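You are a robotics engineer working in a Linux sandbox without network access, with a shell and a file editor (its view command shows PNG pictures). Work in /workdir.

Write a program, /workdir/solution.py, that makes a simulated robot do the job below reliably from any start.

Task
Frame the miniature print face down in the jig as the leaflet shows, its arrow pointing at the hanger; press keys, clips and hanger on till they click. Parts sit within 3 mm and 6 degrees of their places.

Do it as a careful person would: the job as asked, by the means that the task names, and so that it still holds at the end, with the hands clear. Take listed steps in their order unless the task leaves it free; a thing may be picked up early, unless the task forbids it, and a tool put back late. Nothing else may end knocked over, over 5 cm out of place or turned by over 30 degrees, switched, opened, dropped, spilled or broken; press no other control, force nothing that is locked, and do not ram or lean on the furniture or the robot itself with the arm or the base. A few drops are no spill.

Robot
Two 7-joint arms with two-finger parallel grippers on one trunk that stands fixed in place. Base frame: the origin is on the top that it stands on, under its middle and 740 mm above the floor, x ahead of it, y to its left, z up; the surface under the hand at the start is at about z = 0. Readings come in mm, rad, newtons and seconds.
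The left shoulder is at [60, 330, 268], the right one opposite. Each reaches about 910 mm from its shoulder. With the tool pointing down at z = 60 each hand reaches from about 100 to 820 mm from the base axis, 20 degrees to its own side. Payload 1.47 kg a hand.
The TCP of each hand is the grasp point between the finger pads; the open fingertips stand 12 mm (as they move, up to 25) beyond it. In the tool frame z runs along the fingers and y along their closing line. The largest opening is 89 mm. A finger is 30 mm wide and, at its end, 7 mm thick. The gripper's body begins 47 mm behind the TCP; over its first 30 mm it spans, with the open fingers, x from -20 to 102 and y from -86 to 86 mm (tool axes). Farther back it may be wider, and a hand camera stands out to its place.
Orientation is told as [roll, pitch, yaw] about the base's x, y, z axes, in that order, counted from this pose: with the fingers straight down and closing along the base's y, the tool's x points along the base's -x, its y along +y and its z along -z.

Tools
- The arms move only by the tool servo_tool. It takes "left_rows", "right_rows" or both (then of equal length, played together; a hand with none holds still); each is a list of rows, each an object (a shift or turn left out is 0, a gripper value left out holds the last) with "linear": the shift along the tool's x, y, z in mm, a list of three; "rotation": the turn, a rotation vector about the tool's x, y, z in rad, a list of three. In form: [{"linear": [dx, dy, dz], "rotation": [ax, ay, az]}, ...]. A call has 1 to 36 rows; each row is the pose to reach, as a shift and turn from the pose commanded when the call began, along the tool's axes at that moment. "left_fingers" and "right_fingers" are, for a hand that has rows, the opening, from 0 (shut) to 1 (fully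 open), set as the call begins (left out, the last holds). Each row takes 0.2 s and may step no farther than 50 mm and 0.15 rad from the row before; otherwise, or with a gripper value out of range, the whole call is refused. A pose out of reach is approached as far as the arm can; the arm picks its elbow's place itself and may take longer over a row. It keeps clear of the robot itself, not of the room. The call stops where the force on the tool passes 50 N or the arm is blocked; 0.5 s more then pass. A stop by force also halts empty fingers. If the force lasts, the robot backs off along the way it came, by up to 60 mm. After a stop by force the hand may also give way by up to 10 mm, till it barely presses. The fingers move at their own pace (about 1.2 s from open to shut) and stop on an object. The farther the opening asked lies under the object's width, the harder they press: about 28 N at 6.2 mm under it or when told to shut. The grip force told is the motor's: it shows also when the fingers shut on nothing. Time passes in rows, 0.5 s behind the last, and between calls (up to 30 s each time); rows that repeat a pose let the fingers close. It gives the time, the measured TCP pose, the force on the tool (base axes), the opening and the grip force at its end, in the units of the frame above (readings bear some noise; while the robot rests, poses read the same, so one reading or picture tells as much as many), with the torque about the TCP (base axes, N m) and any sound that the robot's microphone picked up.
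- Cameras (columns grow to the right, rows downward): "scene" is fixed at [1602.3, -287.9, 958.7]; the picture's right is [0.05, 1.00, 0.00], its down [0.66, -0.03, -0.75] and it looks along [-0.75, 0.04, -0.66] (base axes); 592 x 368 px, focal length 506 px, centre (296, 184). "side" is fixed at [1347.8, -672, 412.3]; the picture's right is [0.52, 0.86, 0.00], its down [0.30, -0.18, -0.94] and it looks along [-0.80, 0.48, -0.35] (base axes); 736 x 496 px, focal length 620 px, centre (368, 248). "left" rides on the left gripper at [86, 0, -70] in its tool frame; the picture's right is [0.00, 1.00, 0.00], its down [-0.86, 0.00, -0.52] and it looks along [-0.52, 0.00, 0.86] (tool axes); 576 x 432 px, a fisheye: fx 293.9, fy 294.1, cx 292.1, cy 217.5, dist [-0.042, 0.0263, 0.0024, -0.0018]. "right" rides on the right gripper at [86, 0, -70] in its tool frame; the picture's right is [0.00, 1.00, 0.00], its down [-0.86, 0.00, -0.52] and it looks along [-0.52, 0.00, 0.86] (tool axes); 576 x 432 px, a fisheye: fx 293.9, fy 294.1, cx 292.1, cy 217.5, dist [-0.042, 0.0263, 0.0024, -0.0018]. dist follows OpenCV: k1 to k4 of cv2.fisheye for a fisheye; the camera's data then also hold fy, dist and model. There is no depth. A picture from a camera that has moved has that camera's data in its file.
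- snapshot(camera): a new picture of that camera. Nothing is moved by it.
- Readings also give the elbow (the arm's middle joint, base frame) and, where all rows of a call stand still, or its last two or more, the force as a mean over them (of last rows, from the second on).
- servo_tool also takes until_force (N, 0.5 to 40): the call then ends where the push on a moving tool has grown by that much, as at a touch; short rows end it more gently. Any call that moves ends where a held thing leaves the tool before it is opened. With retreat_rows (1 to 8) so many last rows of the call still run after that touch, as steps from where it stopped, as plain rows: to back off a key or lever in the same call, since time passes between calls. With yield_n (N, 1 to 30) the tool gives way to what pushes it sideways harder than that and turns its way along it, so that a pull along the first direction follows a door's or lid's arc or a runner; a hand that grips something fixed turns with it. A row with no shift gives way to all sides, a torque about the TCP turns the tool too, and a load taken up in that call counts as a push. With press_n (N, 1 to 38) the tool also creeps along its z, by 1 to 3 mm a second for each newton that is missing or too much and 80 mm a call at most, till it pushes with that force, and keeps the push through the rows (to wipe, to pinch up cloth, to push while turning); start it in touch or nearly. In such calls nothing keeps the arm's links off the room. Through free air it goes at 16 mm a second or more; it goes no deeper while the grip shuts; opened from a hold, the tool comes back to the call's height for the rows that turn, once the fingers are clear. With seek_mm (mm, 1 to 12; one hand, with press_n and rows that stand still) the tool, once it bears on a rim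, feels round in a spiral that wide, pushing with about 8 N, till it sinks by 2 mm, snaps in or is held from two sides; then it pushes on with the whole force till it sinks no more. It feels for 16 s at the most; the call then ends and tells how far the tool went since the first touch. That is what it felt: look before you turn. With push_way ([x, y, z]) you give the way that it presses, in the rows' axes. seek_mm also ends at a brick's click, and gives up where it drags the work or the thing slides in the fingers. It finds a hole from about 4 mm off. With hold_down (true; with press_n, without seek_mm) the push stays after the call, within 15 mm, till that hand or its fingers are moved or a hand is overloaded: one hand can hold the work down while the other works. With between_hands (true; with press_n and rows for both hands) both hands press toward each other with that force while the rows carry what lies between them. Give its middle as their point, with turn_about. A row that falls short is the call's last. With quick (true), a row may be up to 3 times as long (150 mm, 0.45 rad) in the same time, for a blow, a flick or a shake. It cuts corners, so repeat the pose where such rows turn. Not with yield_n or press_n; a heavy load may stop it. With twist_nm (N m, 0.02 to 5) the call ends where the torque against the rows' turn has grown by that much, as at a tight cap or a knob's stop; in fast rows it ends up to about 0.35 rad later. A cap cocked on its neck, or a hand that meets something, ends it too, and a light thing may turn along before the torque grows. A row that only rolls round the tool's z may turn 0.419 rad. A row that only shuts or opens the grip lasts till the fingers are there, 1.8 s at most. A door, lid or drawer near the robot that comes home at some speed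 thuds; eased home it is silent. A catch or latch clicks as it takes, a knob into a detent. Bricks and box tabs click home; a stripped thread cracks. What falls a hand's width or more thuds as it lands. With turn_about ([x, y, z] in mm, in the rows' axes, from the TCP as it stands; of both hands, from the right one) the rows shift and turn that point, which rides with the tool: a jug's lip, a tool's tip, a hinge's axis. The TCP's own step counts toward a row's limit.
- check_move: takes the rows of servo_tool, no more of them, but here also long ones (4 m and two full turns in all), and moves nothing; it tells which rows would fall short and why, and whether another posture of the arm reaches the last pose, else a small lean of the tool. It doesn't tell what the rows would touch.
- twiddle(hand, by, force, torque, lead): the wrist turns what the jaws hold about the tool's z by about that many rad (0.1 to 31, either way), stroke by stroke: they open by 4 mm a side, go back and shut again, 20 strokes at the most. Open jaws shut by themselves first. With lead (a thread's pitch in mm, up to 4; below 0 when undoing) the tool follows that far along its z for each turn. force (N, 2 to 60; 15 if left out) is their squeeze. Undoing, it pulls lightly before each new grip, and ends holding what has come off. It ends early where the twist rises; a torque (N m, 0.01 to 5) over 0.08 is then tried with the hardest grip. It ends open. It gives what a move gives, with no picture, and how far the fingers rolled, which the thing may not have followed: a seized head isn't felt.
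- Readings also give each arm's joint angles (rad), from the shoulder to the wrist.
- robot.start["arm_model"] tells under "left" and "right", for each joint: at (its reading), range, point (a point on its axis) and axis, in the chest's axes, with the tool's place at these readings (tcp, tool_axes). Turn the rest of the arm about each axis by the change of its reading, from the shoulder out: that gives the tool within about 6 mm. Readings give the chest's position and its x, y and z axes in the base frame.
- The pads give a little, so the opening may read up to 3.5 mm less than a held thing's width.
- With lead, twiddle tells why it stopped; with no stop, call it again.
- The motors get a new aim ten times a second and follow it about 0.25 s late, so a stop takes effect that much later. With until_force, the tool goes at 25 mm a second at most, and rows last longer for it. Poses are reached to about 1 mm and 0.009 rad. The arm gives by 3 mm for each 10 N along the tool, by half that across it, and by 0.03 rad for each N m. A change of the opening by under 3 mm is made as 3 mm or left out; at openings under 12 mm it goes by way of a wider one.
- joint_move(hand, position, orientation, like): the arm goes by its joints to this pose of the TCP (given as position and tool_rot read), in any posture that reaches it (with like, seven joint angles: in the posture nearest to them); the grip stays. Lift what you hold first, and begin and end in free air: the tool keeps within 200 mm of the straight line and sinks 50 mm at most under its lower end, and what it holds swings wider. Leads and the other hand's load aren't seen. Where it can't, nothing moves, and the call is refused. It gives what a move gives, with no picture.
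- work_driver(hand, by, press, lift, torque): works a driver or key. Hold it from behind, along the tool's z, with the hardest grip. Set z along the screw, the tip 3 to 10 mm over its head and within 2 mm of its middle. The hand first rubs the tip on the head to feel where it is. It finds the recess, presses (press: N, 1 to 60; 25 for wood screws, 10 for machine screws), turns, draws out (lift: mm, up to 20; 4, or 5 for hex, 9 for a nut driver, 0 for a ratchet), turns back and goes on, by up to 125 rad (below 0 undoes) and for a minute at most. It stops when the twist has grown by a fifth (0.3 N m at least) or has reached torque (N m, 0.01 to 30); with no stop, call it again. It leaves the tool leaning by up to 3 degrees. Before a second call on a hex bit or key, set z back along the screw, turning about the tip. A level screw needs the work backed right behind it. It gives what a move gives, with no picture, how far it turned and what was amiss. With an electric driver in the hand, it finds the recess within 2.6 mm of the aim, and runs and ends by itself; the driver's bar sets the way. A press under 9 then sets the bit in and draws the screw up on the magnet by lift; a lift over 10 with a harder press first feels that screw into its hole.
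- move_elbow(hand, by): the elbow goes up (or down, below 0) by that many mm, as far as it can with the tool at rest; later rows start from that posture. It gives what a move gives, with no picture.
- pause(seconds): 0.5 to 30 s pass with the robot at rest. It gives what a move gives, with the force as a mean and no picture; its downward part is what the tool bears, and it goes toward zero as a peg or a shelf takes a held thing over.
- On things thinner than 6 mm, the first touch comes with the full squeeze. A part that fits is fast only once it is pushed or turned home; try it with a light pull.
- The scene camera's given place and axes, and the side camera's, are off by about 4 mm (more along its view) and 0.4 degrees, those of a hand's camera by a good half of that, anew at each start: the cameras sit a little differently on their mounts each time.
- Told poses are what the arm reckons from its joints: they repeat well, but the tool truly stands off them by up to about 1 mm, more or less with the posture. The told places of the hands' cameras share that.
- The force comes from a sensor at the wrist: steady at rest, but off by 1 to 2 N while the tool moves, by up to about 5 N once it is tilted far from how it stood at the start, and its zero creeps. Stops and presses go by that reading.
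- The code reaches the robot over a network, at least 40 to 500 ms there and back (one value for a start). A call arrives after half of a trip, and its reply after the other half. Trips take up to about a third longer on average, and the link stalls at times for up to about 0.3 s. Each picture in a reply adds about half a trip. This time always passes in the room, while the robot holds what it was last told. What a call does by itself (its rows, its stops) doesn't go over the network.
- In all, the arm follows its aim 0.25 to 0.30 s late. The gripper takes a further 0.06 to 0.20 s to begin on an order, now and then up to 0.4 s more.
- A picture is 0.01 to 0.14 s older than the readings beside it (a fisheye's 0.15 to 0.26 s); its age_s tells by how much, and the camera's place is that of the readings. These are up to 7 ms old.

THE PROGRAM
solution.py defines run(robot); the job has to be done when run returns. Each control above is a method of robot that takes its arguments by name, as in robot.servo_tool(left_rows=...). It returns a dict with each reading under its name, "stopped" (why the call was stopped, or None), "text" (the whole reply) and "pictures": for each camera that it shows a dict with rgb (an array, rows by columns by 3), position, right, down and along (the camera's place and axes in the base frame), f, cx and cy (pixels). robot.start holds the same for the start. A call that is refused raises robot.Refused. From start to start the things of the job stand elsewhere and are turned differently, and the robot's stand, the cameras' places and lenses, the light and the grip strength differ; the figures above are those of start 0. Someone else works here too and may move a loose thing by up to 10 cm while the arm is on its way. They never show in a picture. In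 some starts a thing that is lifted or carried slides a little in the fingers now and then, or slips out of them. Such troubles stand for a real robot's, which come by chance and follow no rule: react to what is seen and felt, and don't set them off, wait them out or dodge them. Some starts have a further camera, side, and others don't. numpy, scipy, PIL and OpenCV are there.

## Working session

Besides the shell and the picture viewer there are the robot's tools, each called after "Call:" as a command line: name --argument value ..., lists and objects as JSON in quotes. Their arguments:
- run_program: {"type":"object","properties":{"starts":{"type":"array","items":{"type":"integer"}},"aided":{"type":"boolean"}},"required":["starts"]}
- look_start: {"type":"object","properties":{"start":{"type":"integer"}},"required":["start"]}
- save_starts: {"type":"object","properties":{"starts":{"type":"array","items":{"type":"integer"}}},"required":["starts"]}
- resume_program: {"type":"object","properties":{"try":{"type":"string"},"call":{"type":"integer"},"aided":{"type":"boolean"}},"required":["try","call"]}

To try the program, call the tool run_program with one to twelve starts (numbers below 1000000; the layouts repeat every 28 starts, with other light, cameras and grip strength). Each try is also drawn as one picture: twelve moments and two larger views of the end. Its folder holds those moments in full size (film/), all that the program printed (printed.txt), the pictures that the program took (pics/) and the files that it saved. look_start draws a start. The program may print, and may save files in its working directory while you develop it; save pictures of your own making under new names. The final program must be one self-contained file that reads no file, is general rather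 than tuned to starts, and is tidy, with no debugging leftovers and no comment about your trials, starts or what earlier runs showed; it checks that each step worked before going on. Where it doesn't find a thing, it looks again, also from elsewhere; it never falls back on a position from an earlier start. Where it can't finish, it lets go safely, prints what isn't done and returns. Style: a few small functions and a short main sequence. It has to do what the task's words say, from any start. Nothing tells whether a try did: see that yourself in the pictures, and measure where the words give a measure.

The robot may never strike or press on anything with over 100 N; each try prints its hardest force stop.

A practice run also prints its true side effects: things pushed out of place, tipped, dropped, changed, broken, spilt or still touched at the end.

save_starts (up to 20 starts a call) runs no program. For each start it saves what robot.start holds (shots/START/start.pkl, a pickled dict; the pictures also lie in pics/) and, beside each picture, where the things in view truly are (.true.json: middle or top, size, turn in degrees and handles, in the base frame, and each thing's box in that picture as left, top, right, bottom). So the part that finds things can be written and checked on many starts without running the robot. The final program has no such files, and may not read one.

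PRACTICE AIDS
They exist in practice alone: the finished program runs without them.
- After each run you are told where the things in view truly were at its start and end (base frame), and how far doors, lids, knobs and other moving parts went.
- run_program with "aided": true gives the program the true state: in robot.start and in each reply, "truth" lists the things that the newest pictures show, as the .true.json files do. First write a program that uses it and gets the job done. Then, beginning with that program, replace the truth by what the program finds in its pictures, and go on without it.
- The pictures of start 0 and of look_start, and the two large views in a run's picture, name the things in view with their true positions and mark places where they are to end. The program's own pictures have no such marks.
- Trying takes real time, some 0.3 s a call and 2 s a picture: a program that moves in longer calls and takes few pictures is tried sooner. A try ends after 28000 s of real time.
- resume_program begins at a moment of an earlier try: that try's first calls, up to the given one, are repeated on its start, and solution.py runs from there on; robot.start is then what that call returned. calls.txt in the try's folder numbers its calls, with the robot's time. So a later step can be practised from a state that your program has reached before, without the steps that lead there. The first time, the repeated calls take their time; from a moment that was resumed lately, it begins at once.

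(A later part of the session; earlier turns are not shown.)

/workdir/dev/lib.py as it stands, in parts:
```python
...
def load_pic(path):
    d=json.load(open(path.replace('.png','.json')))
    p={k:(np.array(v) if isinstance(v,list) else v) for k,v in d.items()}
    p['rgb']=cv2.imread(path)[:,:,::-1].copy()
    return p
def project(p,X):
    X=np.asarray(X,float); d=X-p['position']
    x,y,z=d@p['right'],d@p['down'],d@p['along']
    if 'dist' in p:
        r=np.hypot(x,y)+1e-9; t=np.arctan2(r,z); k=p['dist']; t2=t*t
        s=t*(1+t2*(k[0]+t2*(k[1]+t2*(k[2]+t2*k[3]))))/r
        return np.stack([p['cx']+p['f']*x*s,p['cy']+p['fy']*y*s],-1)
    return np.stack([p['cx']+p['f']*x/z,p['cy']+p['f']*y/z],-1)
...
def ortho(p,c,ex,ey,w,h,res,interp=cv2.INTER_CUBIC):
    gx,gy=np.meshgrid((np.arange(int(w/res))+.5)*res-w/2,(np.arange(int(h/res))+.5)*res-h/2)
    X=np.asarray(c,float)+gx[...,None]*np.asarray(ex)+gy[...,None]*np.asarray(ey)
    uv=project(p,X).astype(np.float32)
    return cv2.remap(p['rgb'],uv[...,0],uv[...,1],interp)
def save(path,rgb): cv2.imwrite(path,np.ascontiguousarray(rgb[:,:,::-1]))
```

View /tmp/a.png

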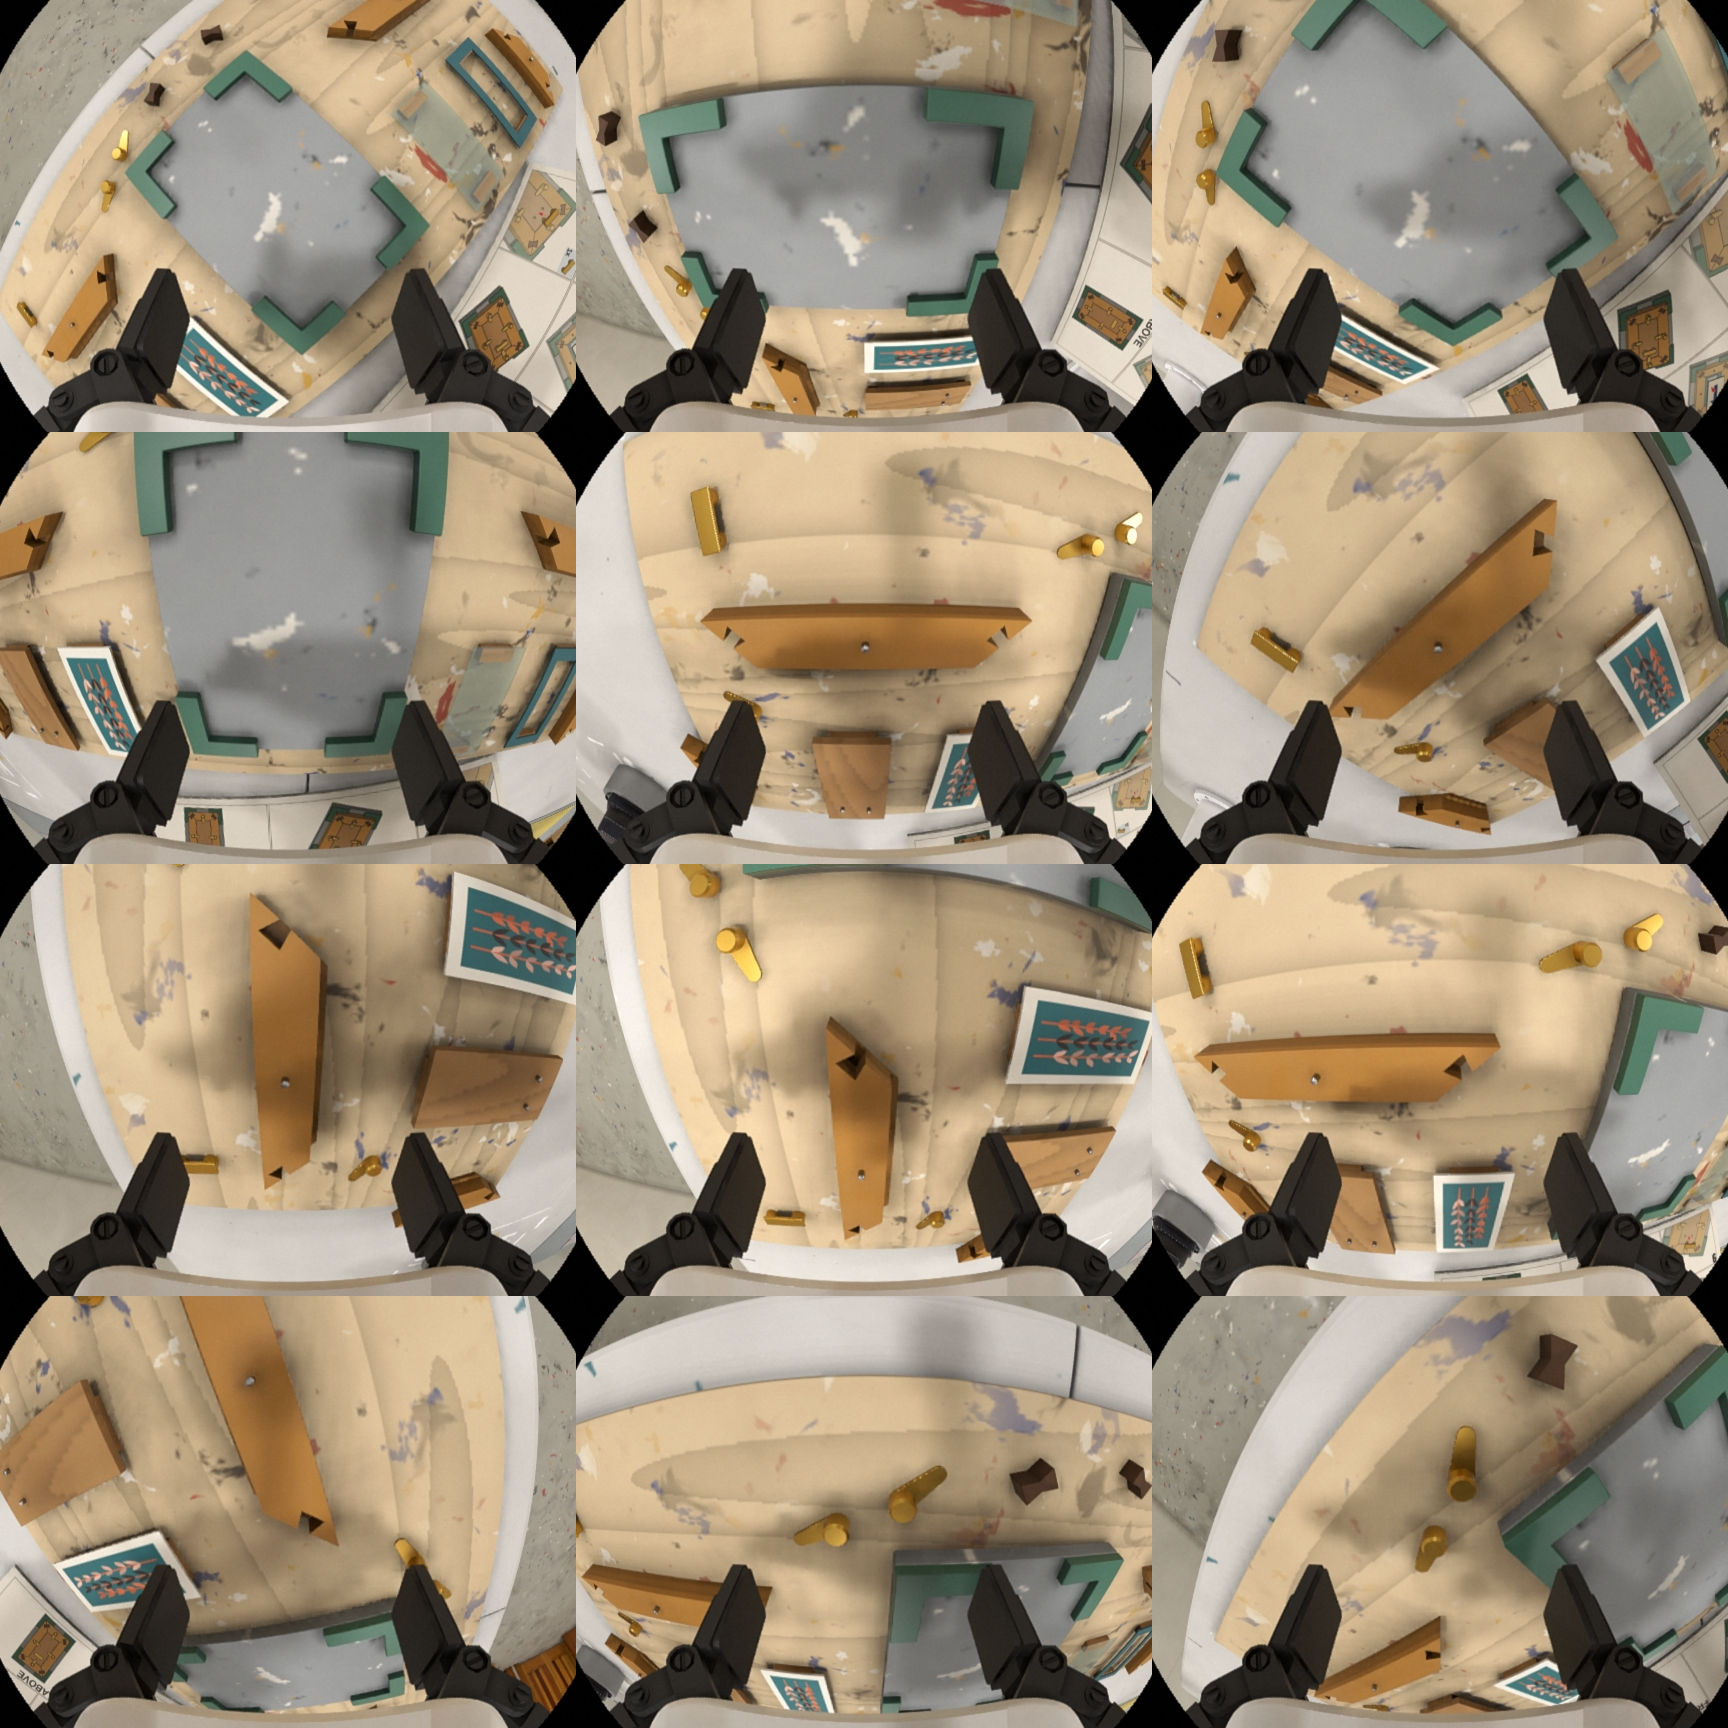

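View /tmp/b.png

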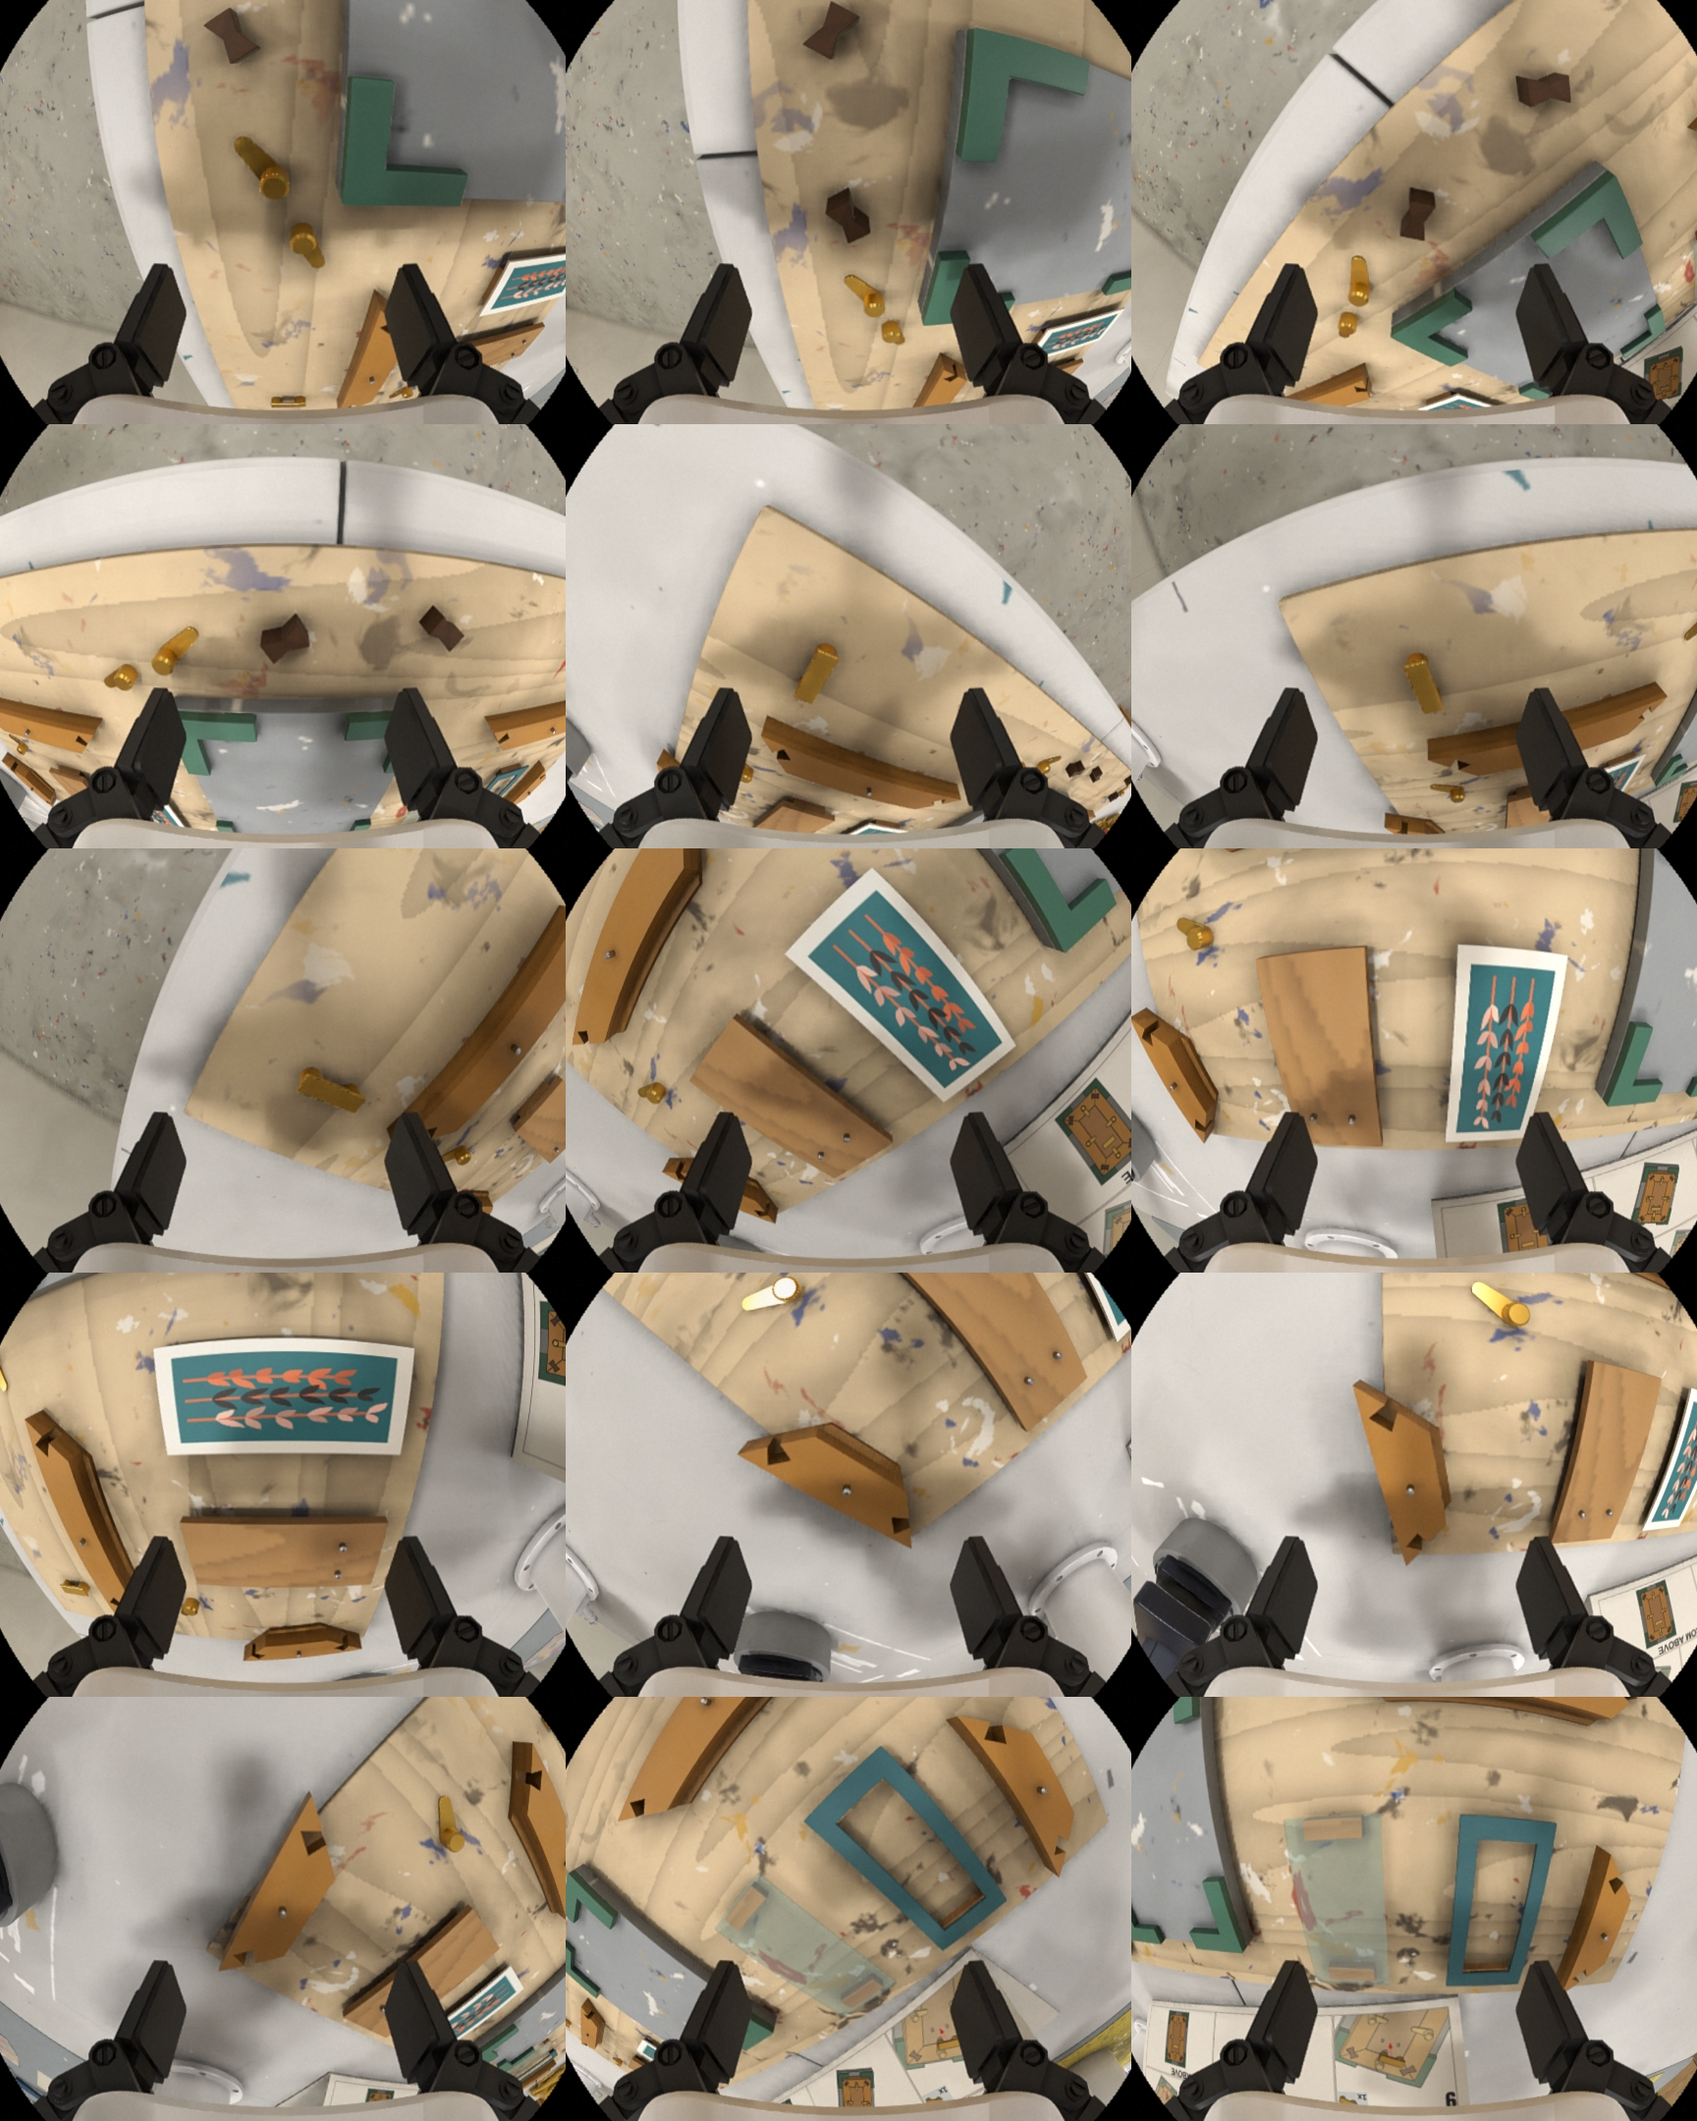

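```bash
cd /workdir/dev; cat >> lib.py <<'E'
def grid(img,w,h,res,step=10):
    img=img.copy()
    for x in np.arange(-(w//2//step)*step,w/2,step):
        c=int((x+w/2)/res); img[::4,min(c,img.shape[1]-1)]=(255,0,0) if x==0 else (0,0,255)
        cv2.putText(img,str(int(x)),(c+2,12),0,.4,(0,0,0),1)
    for y in np.arange(-(h//2//step)*step,h/2,step):
        c=int((y+h/2)/res); img[min(c,img.shape[0]-1),::4]=(255,0,0) if y==0 else (0,0,255)
        cv2.putText(img,str(int(-y)),(2,c-2),0,.4,(0,0,0),1)
    return img
def top(p,c,yaw,w,h,res,g=10):
    a=np.radians(yaw);ex=np.array([np.cos(a),np.sin(a),0]);ey=np.array([np.sin(a),-np.cos(a),0])
    im=ortho(p,c,ex,ey,w,h,res)
    return grid(im,w,h,res,g) if g else im
E
python3 - <<'E'
from lib import *
fs=sorted(glob.glob('../runs/005_start24/pics/0*_right.png'))[1:]
P=[load_pic(f) for f in fs]
save('/tmp/a.png',np.vstack([top(P[i],[405,-55,28],135,200,56,.125) for i in (4,5,6,9)]))
E
```

```text
(no output)
```

View /tmp/a.png

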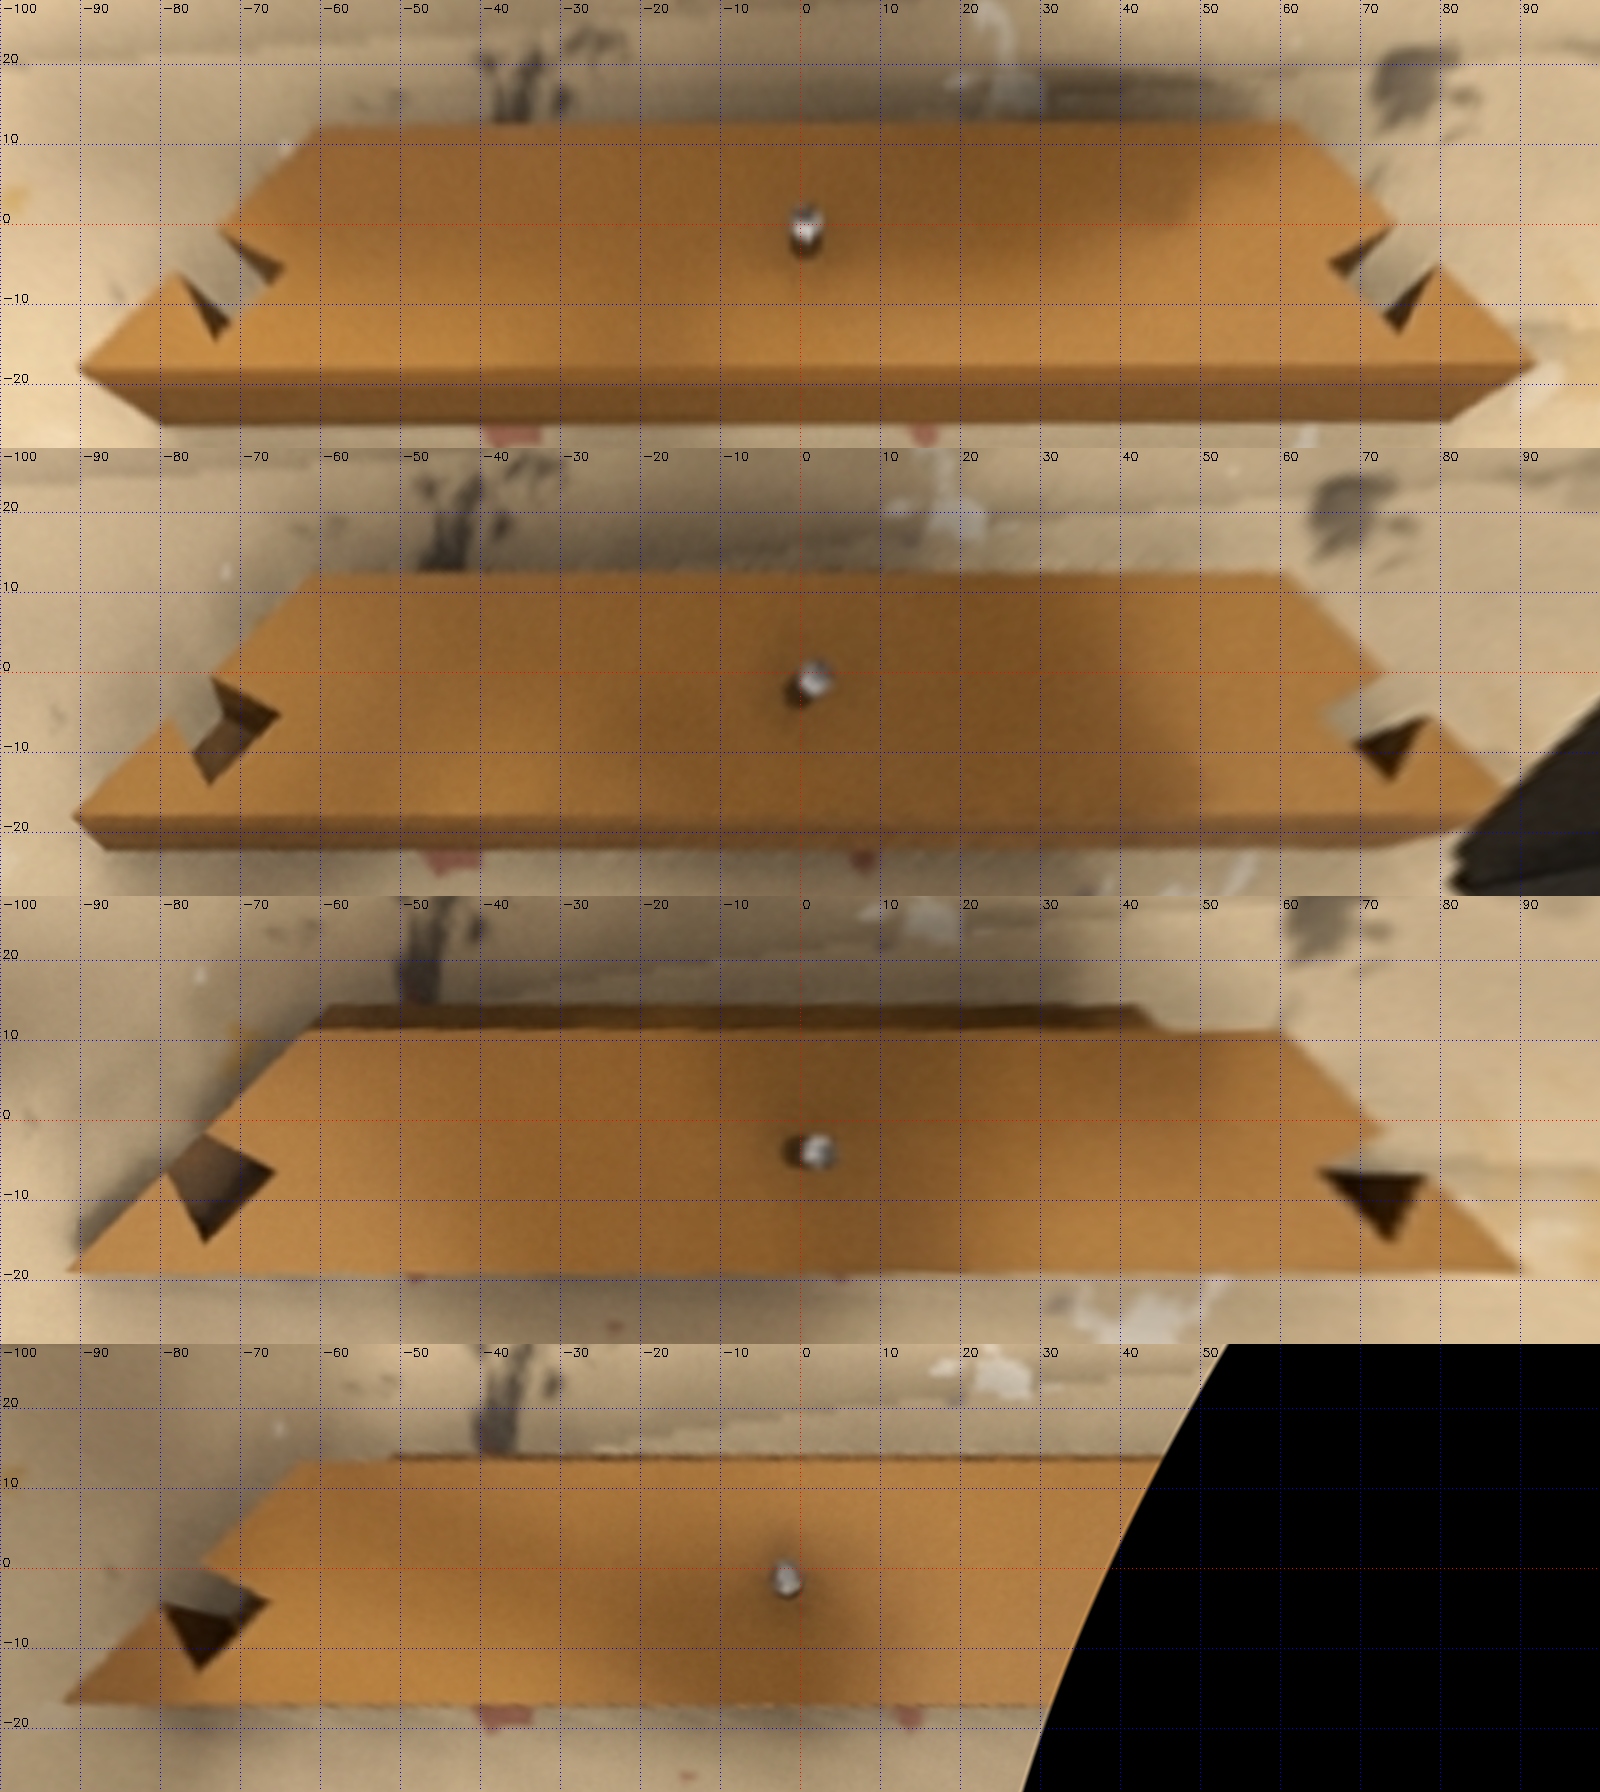

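```bash
cd /workdir/dev; python3 - <<'E'
from lib import *
fs=sorted(glob.glob('../runs/005_start24/pics/0*_right.png'))[1:]
P=[load_pic(f) for f in fs]
save('/tmp/a.png',np.hstack([top(P[i],[509,-283,29],-45,170,236,.2) for i in (0,2)]))
r=[]
r.append(np.hstack([top(P[i],[629,-150,23],121,40,40,.1,5) for i in (11,12,13,15)]))
r.append(np.hstack([top(P[i],[583,-116,11],-94,40,40,.1,5) for i in (10,11,12,8)]))
r.append(np.hstack([top(P[i],[402,68,19],50,40,40,.1,5) for i in (4,16,17,18)]))
save('/tmp/b.png',np.vstack(r))
E
```

```text
(no output)
```

View /tmp/a.png

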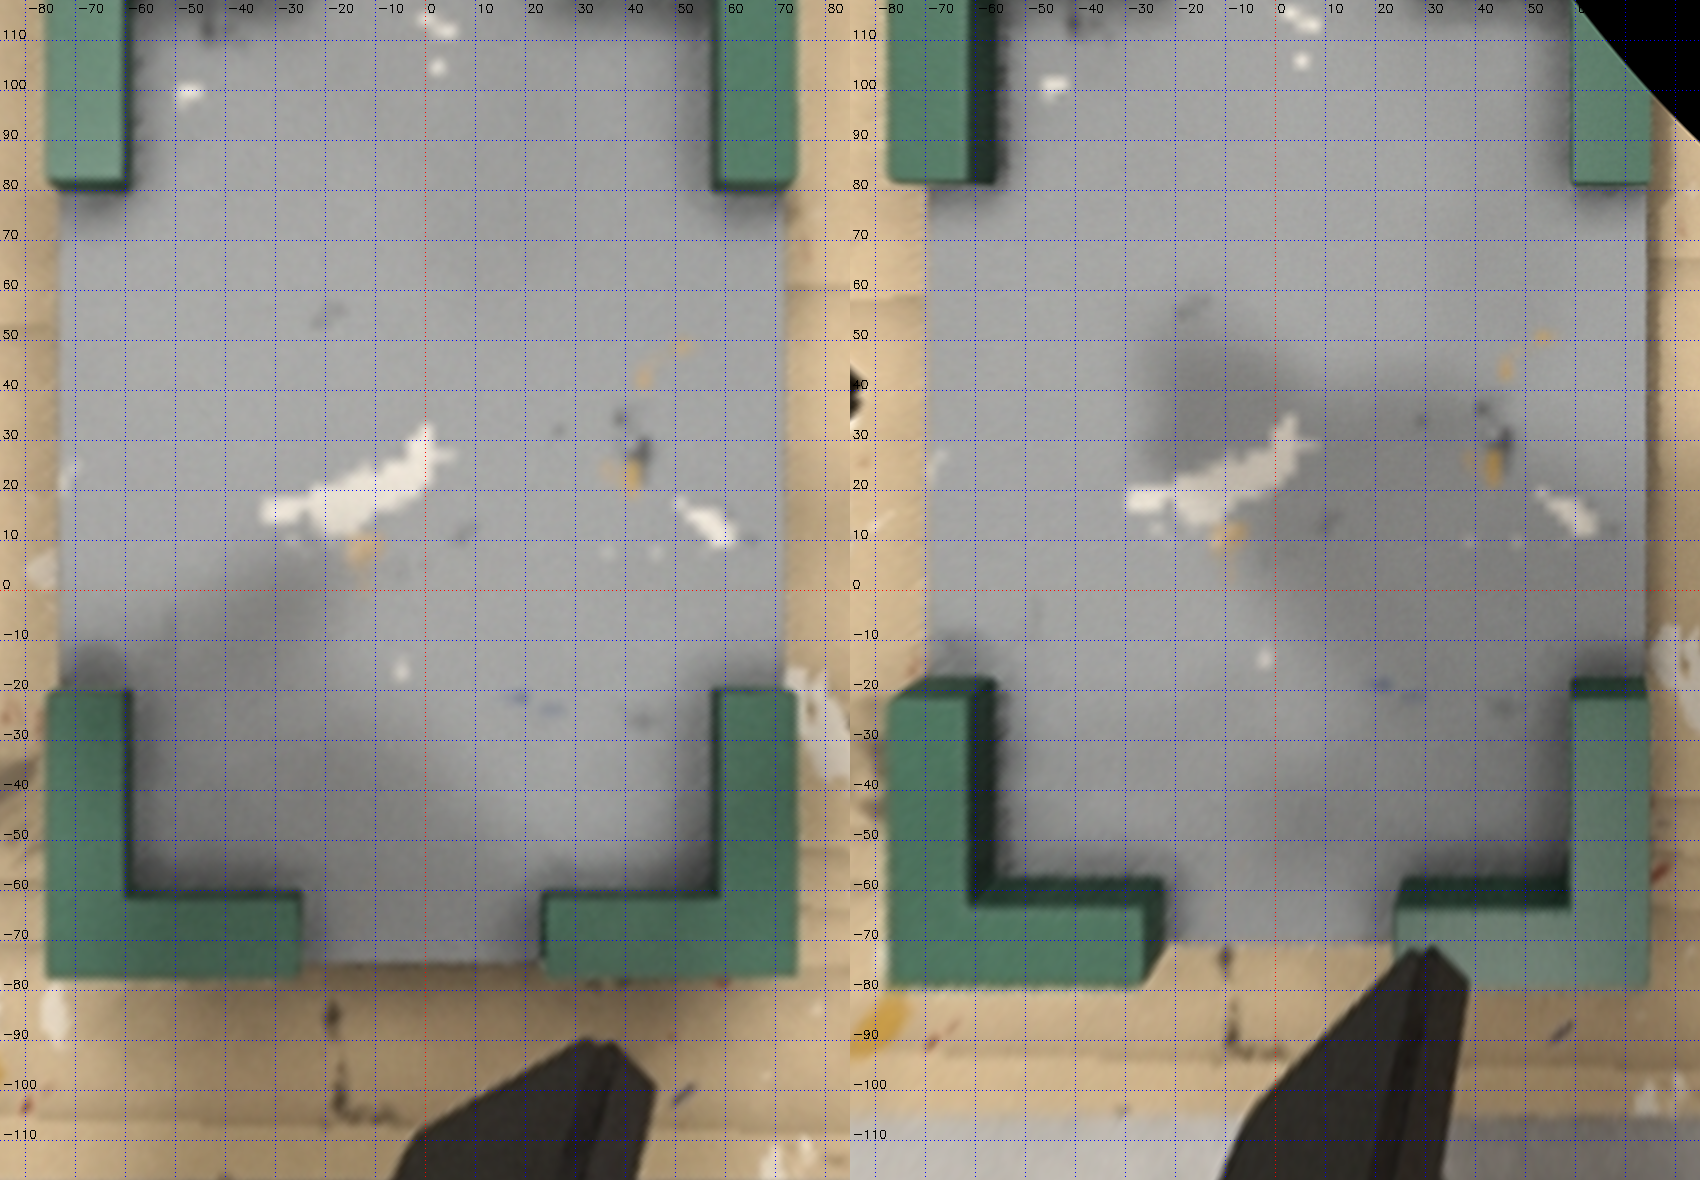

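View /tmp/b.png

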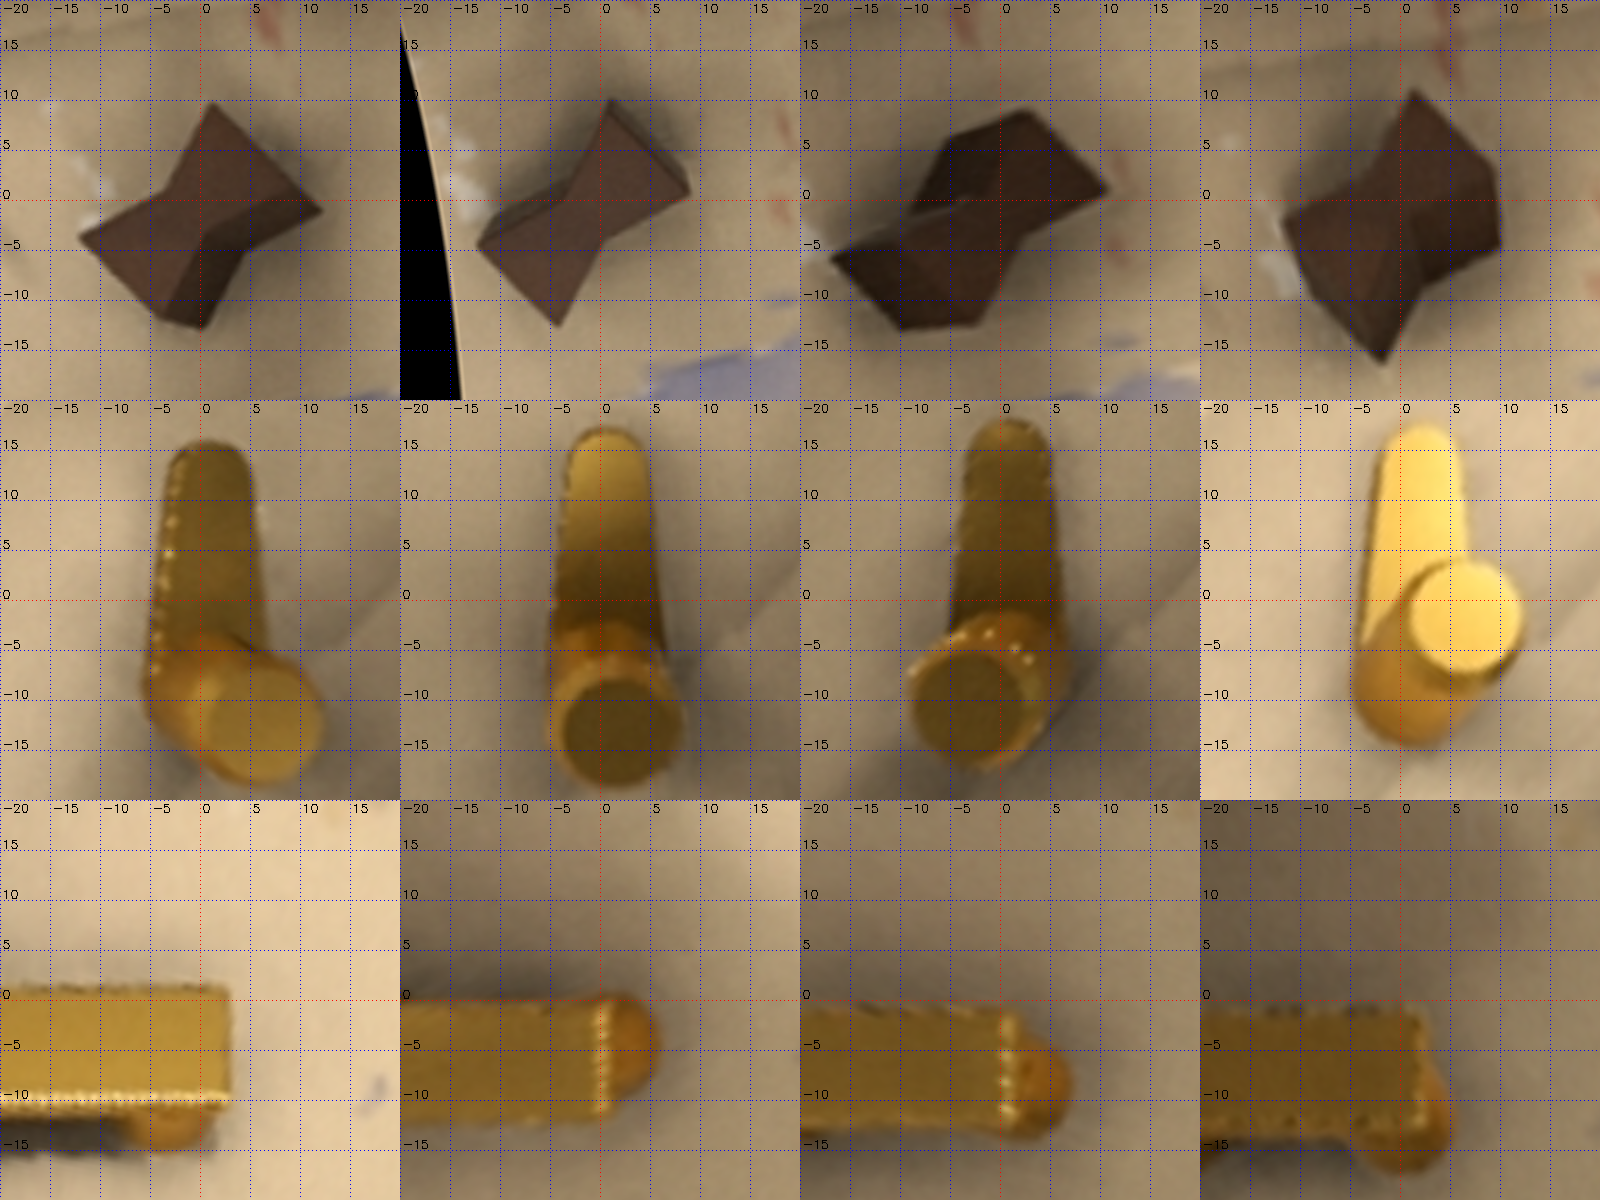

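```bash
cd /workdir/dev; cat > fit0.py <<'E'
from lib import *
from scipy.optimize import least_squares
from scipy.ndimage import gaussian_filter1d
def T_of(p,R):
    T=np.eye(4);T[:3,:3]=R;T[:3,3]=p;return T
def twist(v): return T_of(v[:3],Rot.from_rotvec(np.array(v[3:])/100).as_matrix())
def cam(p,m):
    T=T_of(p['position'],np.c_[p['right'],p['down'],p['along']])@twist(m)
    q=dict(p);q['position']=T[:3,3];q['right'],q['down'],q['along']=T[:3,:3].T;return q
def samples(prisms,counts=None,step=2.0):
    P=[];D=[];C=[]
    for poly,z0,z1,lv in prisms:
        poly=np.array(poly,float)
        for a,b in zip(poly,np.roll(poly,-1,0)):
            L=np.linalg.norm(b-a); n=max(1,int(L/step)) if counts is None else counts[len(C)]; C.append(n)
            f=(np.arange(n)+1)/(n+1)
            for z in ([z1] if lv==1 else [z0,z1]):
                P.append(np.c_[a+f[:,None]*(b-a),np.full(n,z)]);D.append(np.tile(np.r_[(b-a)/L,0],(n,1)))
    return np.vstack(P),np.vstack(D),C
def inside(prisms,X,m=0.15):
    out=np.zeros(X.shape[:-1],bool)
    for poly,z0,z1,_ in prisms:
        poly=np.array(poly,float);o=poly.min(0)-1
        im=np.zeros(tuple(((poly.max(0)+1-o)*10).astype(int)[::-1]),np.uint8);cv2.fillPoly(im,[np.round((poly-o)*10).astype(np.int32)],1);im=cv2.erode(im,np.ones((5,5)))
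        ij=np.round((X[...,:2]-o)*10).astype(int);ok=(ij>=0).all(-1)&(ij<im.shape[::-1]).all(-1)&(X[...,2]>z0-.01)&(X[...,2]<z1-m)
        out[ok]|=im[ij[ok][:,1],ij[ok][:,0]]>0
    return out
def measure(p,X,D,R):
    uv=project(p,X);t=project(p,X+D*.1)-uv;t/=np.linalg.norm(t,axis=1,keepdims=True);n=t[:,::-1]*[1,-1]
    s=np.arange(-R-3,R+3.01,.25);img=p['rgb'].astype(np.float32);pr=0
    for k in(-1,0,1):
        g=(uv[:,None]+s[None,:,None]*n[:,None]+k*t[:,None]).astype(np.float32);pr=pr+cv2.remap(img,g[...,0],g[...,1],cv2.INTER_CUBIC)/3
    G=np.linalg.norm(gaussian_filter1d(pr,2.4,axis=1,order=1),axis=2)*4
    pk=(G[:,1:-1]>G[:,:-2])&(G[:,1:-1]>=G[:,2:])&(abs(s[1:-1])<=R)
    k=np.argmax(pk*np.minimum(G[:,1:-1],25)*np.exp(-.5*(s[1:-1]/R*1.5)**2),1)+1;i=np.arange(len(X))
    a,b,c=G[i,k-1],G[i,k],G[i,k+1];o=s[k]+.25*.5*(a-c)/np.minimum(a-2*b+c,-1e-6)
    ok=pk[i,k-1]&(b>6)
    return uv+n*o[:,None],n,ok
def clear_of_hand(uv):
    x,y=uv.T;return (np.hypot(x-292,y-217)<310)&(y>6)&(y<390)&~((y>260)&(abs(x-292)>92))&(x>6)&(x<570)
def bundle(items,x0,free,mount_free=True,Rs=(5,3,2,1.5,1.5),verbose=True):
    """items: list of (fn(x)->(prisms,T), pics)"""
    x=dict(x0)
    for R in Rs:
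        obs=[]
        for fn,pics in items:
            pr,T=fn(x);P,D,C=samples(pr);o=[]
            for p in pics:
                q=cam(p,[x['m%d'%i] for i in range(6)]);c=np.linalg.solve(T,np.r_[q['position'],1])[:3]
                d=c-P;d/=np.linalg.norm(d,axis=1,keepdims=True)
                vis=~inside(pr,P[:,None]+d[:,None]*np.arange(.5,30,.5)[None,:,None]).any(1)
                X=P@T[:3,:3].T+T[:3,3];vis&=clear_of_hand(project(q,X))
                idx=np.where(vis)[0]
                if len(idx)<3: continue
                uv,n,ok=measure(q,X[idx],D[idx]@T[:3,:3].T,R);o.append((p,idx[ok],uv[ok],n[ok]))
            obs.append((fn,C,o))
        def res(v,split=False):
            y=dict(x);y.update(zip(free,v));r=[]
            for fn,C,o in obs:
                pr,T=fn(y);X=samples(pr,C)[0]@T[:3,:3].T+T[:3,3]
                for p,idx,uv,n in o: r.append(((project(cam(p,[y['m%d'%i] for i in range(6)]),X[idx])-uv)*n).sum(1))
            return r if split else np.concatenate(r)
        s=least_squares(res,[x[k] for k in free],loss='cauchy',f_scale=R/5,diff_step=None,max_nfev=15);x.update(zip(free,s.x))
    if verbose:
        print({k:round(float(x[k]),2) for k in free});print([(len(r),round(float(np.median(abs(r))),2)) for r in res(s.x,True) if len(r)])
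    return x
def pose(x,k): return T_of([x[k+'x'],x[k+'y'],x[k+'z']],Rot.from_euler('z',x[k+'a'],degrees=True).as_matrix())
def jig(x):
    a,b,w,c,d,h=x['a'],x['b'],x['w'],x['c'],x['d'],x['h']
    L=np.array([(c,b),(a,b),(a,d),(a+w,d),(a+w,b+w),(c,b+w)])
    return [(L*[sx,sy],0,h,1) for sx in(1,-1) for sy in(1,-1)]+[([(a+w,b+w),(-a-w,b+w),(-a-w,-b-w),(a+w,-b-w)],-12,0,1)],pose(x,'j')
def railpoly(x,L):
    s=2**-.5;m=np.array([-s,s]);n=np.array([-s,-s]);c=np.array([L,-15])+m*x['pc']
    half=[(L,-15),c-m*x['pn'],c-m*x['pw']+n*x['pl'],c+m*x['pw']+n*x['pl'],c+m*x['pn'],(L-x['rw'],x['rw']-15)]
    half=np.array(half,float);return np.vstack([half,half[::-1]*[-1,1]])
def lrail(x): return [(railpoly(x,x['L']),-20,0,1)],pose(x,'l')
def srail(x): return [(railpoly(x,x['S']),-20,0,1)],pose(x,'s')
def rect(a,b): return [(a,b),(-a,b),(-a,-b),(a,-b)]
def prnt(x): return [(rect(x['pa'],x['pb']),-2,0,1)],pose(x,'p')
def key(x):
    l,w,n=x['kl'],x['kw'],x['kn'];return [([(l,w),(0,n),(-l,w),(-l,-w),(0,-n),(l,-w)],-14,0,2)],pose(x,'k')
if __name__=='__main__':
    fs=sorted(glob.glob('../runs/005_start24/pics/0*_right.png'))[1:];P=[load_pic(f) for f in fs]
    x=dict(m0=0,m1=0,m2=0,m3=0,m4=0,m5=0,jx=530,jy=-261,jz=21,ja=-45,a=58.5,b=91,w=16,c=24,d=50,h=10,
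      lx=407,ly=-53,lz=29,la=135,L=90.5,S=58,rw=30,pc=21.2,pn=3.5,pw=6,pl=9.5,sx=206,sy=-68.5,sz=29,sa=-124,px=368,py=-212,pz=19,pa=27.5,pb=60,
      kx=629,ky=-150,kz=23,ka=166,kl=9.5,kw=5.7,kn=3)
    x['ppx']=0
    def prnt(x): return [(rect(27.5,60),-2,0,1)],T_of([x['px'],x['py'],x['pz']],Rot.from_euler('z',x['pyaw'],degrees=True).as_matrix())
    x['pyaw']=135
    items=[(jig,[P[i] for i in(0,1,2,3,11,12,13,14)]),(lrail,[P[i] for i in(4,5,6,7,8,9)]),(srail,[P[i] for i in (22,23,24)]),(prnt,[P[i] for i in(19,20,21,6,7,8)]),(key,[P[i] for i in(11,12,13,14,15)])]
    poses='jx jy jz ja lx ly lz la sx sy sz sa px py pz pyaw kx ky ka'.split();M=['m%d'%i for i in range(6)]
    x=bundle(items,x,poses+M,Rs=(6,4,3))
    x=bundle(items,x,poses+M+'a b w c d h L S rw pc pn pw pl kl kw kn kz'.split(),Rs=(2,1.5,1.5))
    pickle.dump(x,open('x24.pkl','wb'))
E
time python3 fit0.py
```

```text
{'jx': 531.11, 'jy': -262.57, 'jz': 20.47, 'ja': -45.13, 'lx': 407.86, 'ly': -53.73, 'lz': 26.98, 'la': 134.84, 'sx': 206.87, 'sy': -69.12, 'sz': 27.23, 'sa': -123.91, 'px': 368.75, 'py': -212.87, 'pz': 18.84, 'pyaw': 134.96, 'kx': 630.43, 'ky': -150.77, 'ka': 166.09, 'm0': 0.22, 'm1': -1.06, 'm2': 2.2, 'm3': 0.06, 'm4': 0.46, 'm5': 0.35}
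[(563, 0.42), (469, 0.53), (485, 0.59), (396, 0.67), (177, 0.88), (187, 0.71), (221, 0.56), (313, 0.87), (210, 0.66), (174, 0.53), (210, 0.25), (205, 0.29), (210, 0.43), (141, 0.29), (144, 0.23), (144, 0.36), (144, 0.27), (174, 0.77), (153, 0.58), (174, 0.15), (120, 0.42), (154, 0.3), (174, 0.3), (39, 0.16), (39, 0.4), (34, 0.77), (32, 0.27), (31, 0.62)]
{'jx': 531.52, 'jy': -262.61, 'jz': 21.43, 'ja': -45.07, 'lx': 407.66, 'ly': -54.09, 'lz': 26.06, 'la': 134.81, 'sx': 207.12, 'sy': -69.29, 'sz': 26.65, 'sa': -123.89, 'px': 368.62, 'py': -212.91, 'pz': 17.88, 'pyaw': 134.94, 'kx': 630.21, 'ky': -151.07, 'ka': 166.18, 'm0': 1.02, 'm1': -1.36, 'm2': 3.17, 'm3': 0.13, 'm4': 0.13, 'm5': 0.23, 'a': 58.69, 'b': 91.15, 'w': 15.31, 'c': 24.2, 'd': 50.52, 'h': 8.28, 'L': 90.23, 'S': 57.52, 'rw': 30.03, 'pc': 21.03, 'pn': 3.5, 'pw': 6.25, 'pl': 9.59, 'kl': 9.28, 'kw': 5.73, 'kn': 2.86, 'kz': 22.07}
[(548, 0.16), (454, 0.22), (464, 0.34), (388, 0.23), (172, 0.39), (181, 0.42), (215, 0.48), (310, 0.32), (164, 1.0), (159, 0.3), (207, 0.37), (204, 0.17), (210, 0.09), (115, 0.45), (144, 0.13), (144, 0.23), (143, 0.19), (174, 1.07), (153, 0.32), (174, 0.09), (117, 0.14), (153, 0.14), (174, 0.16), (39, 0.16), (38, 0.38), (34, 0.92), (31, 0.25), (28, 1.11)]
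real	0m10.014s
user	0m15.769s
sys	0m0.176s
```

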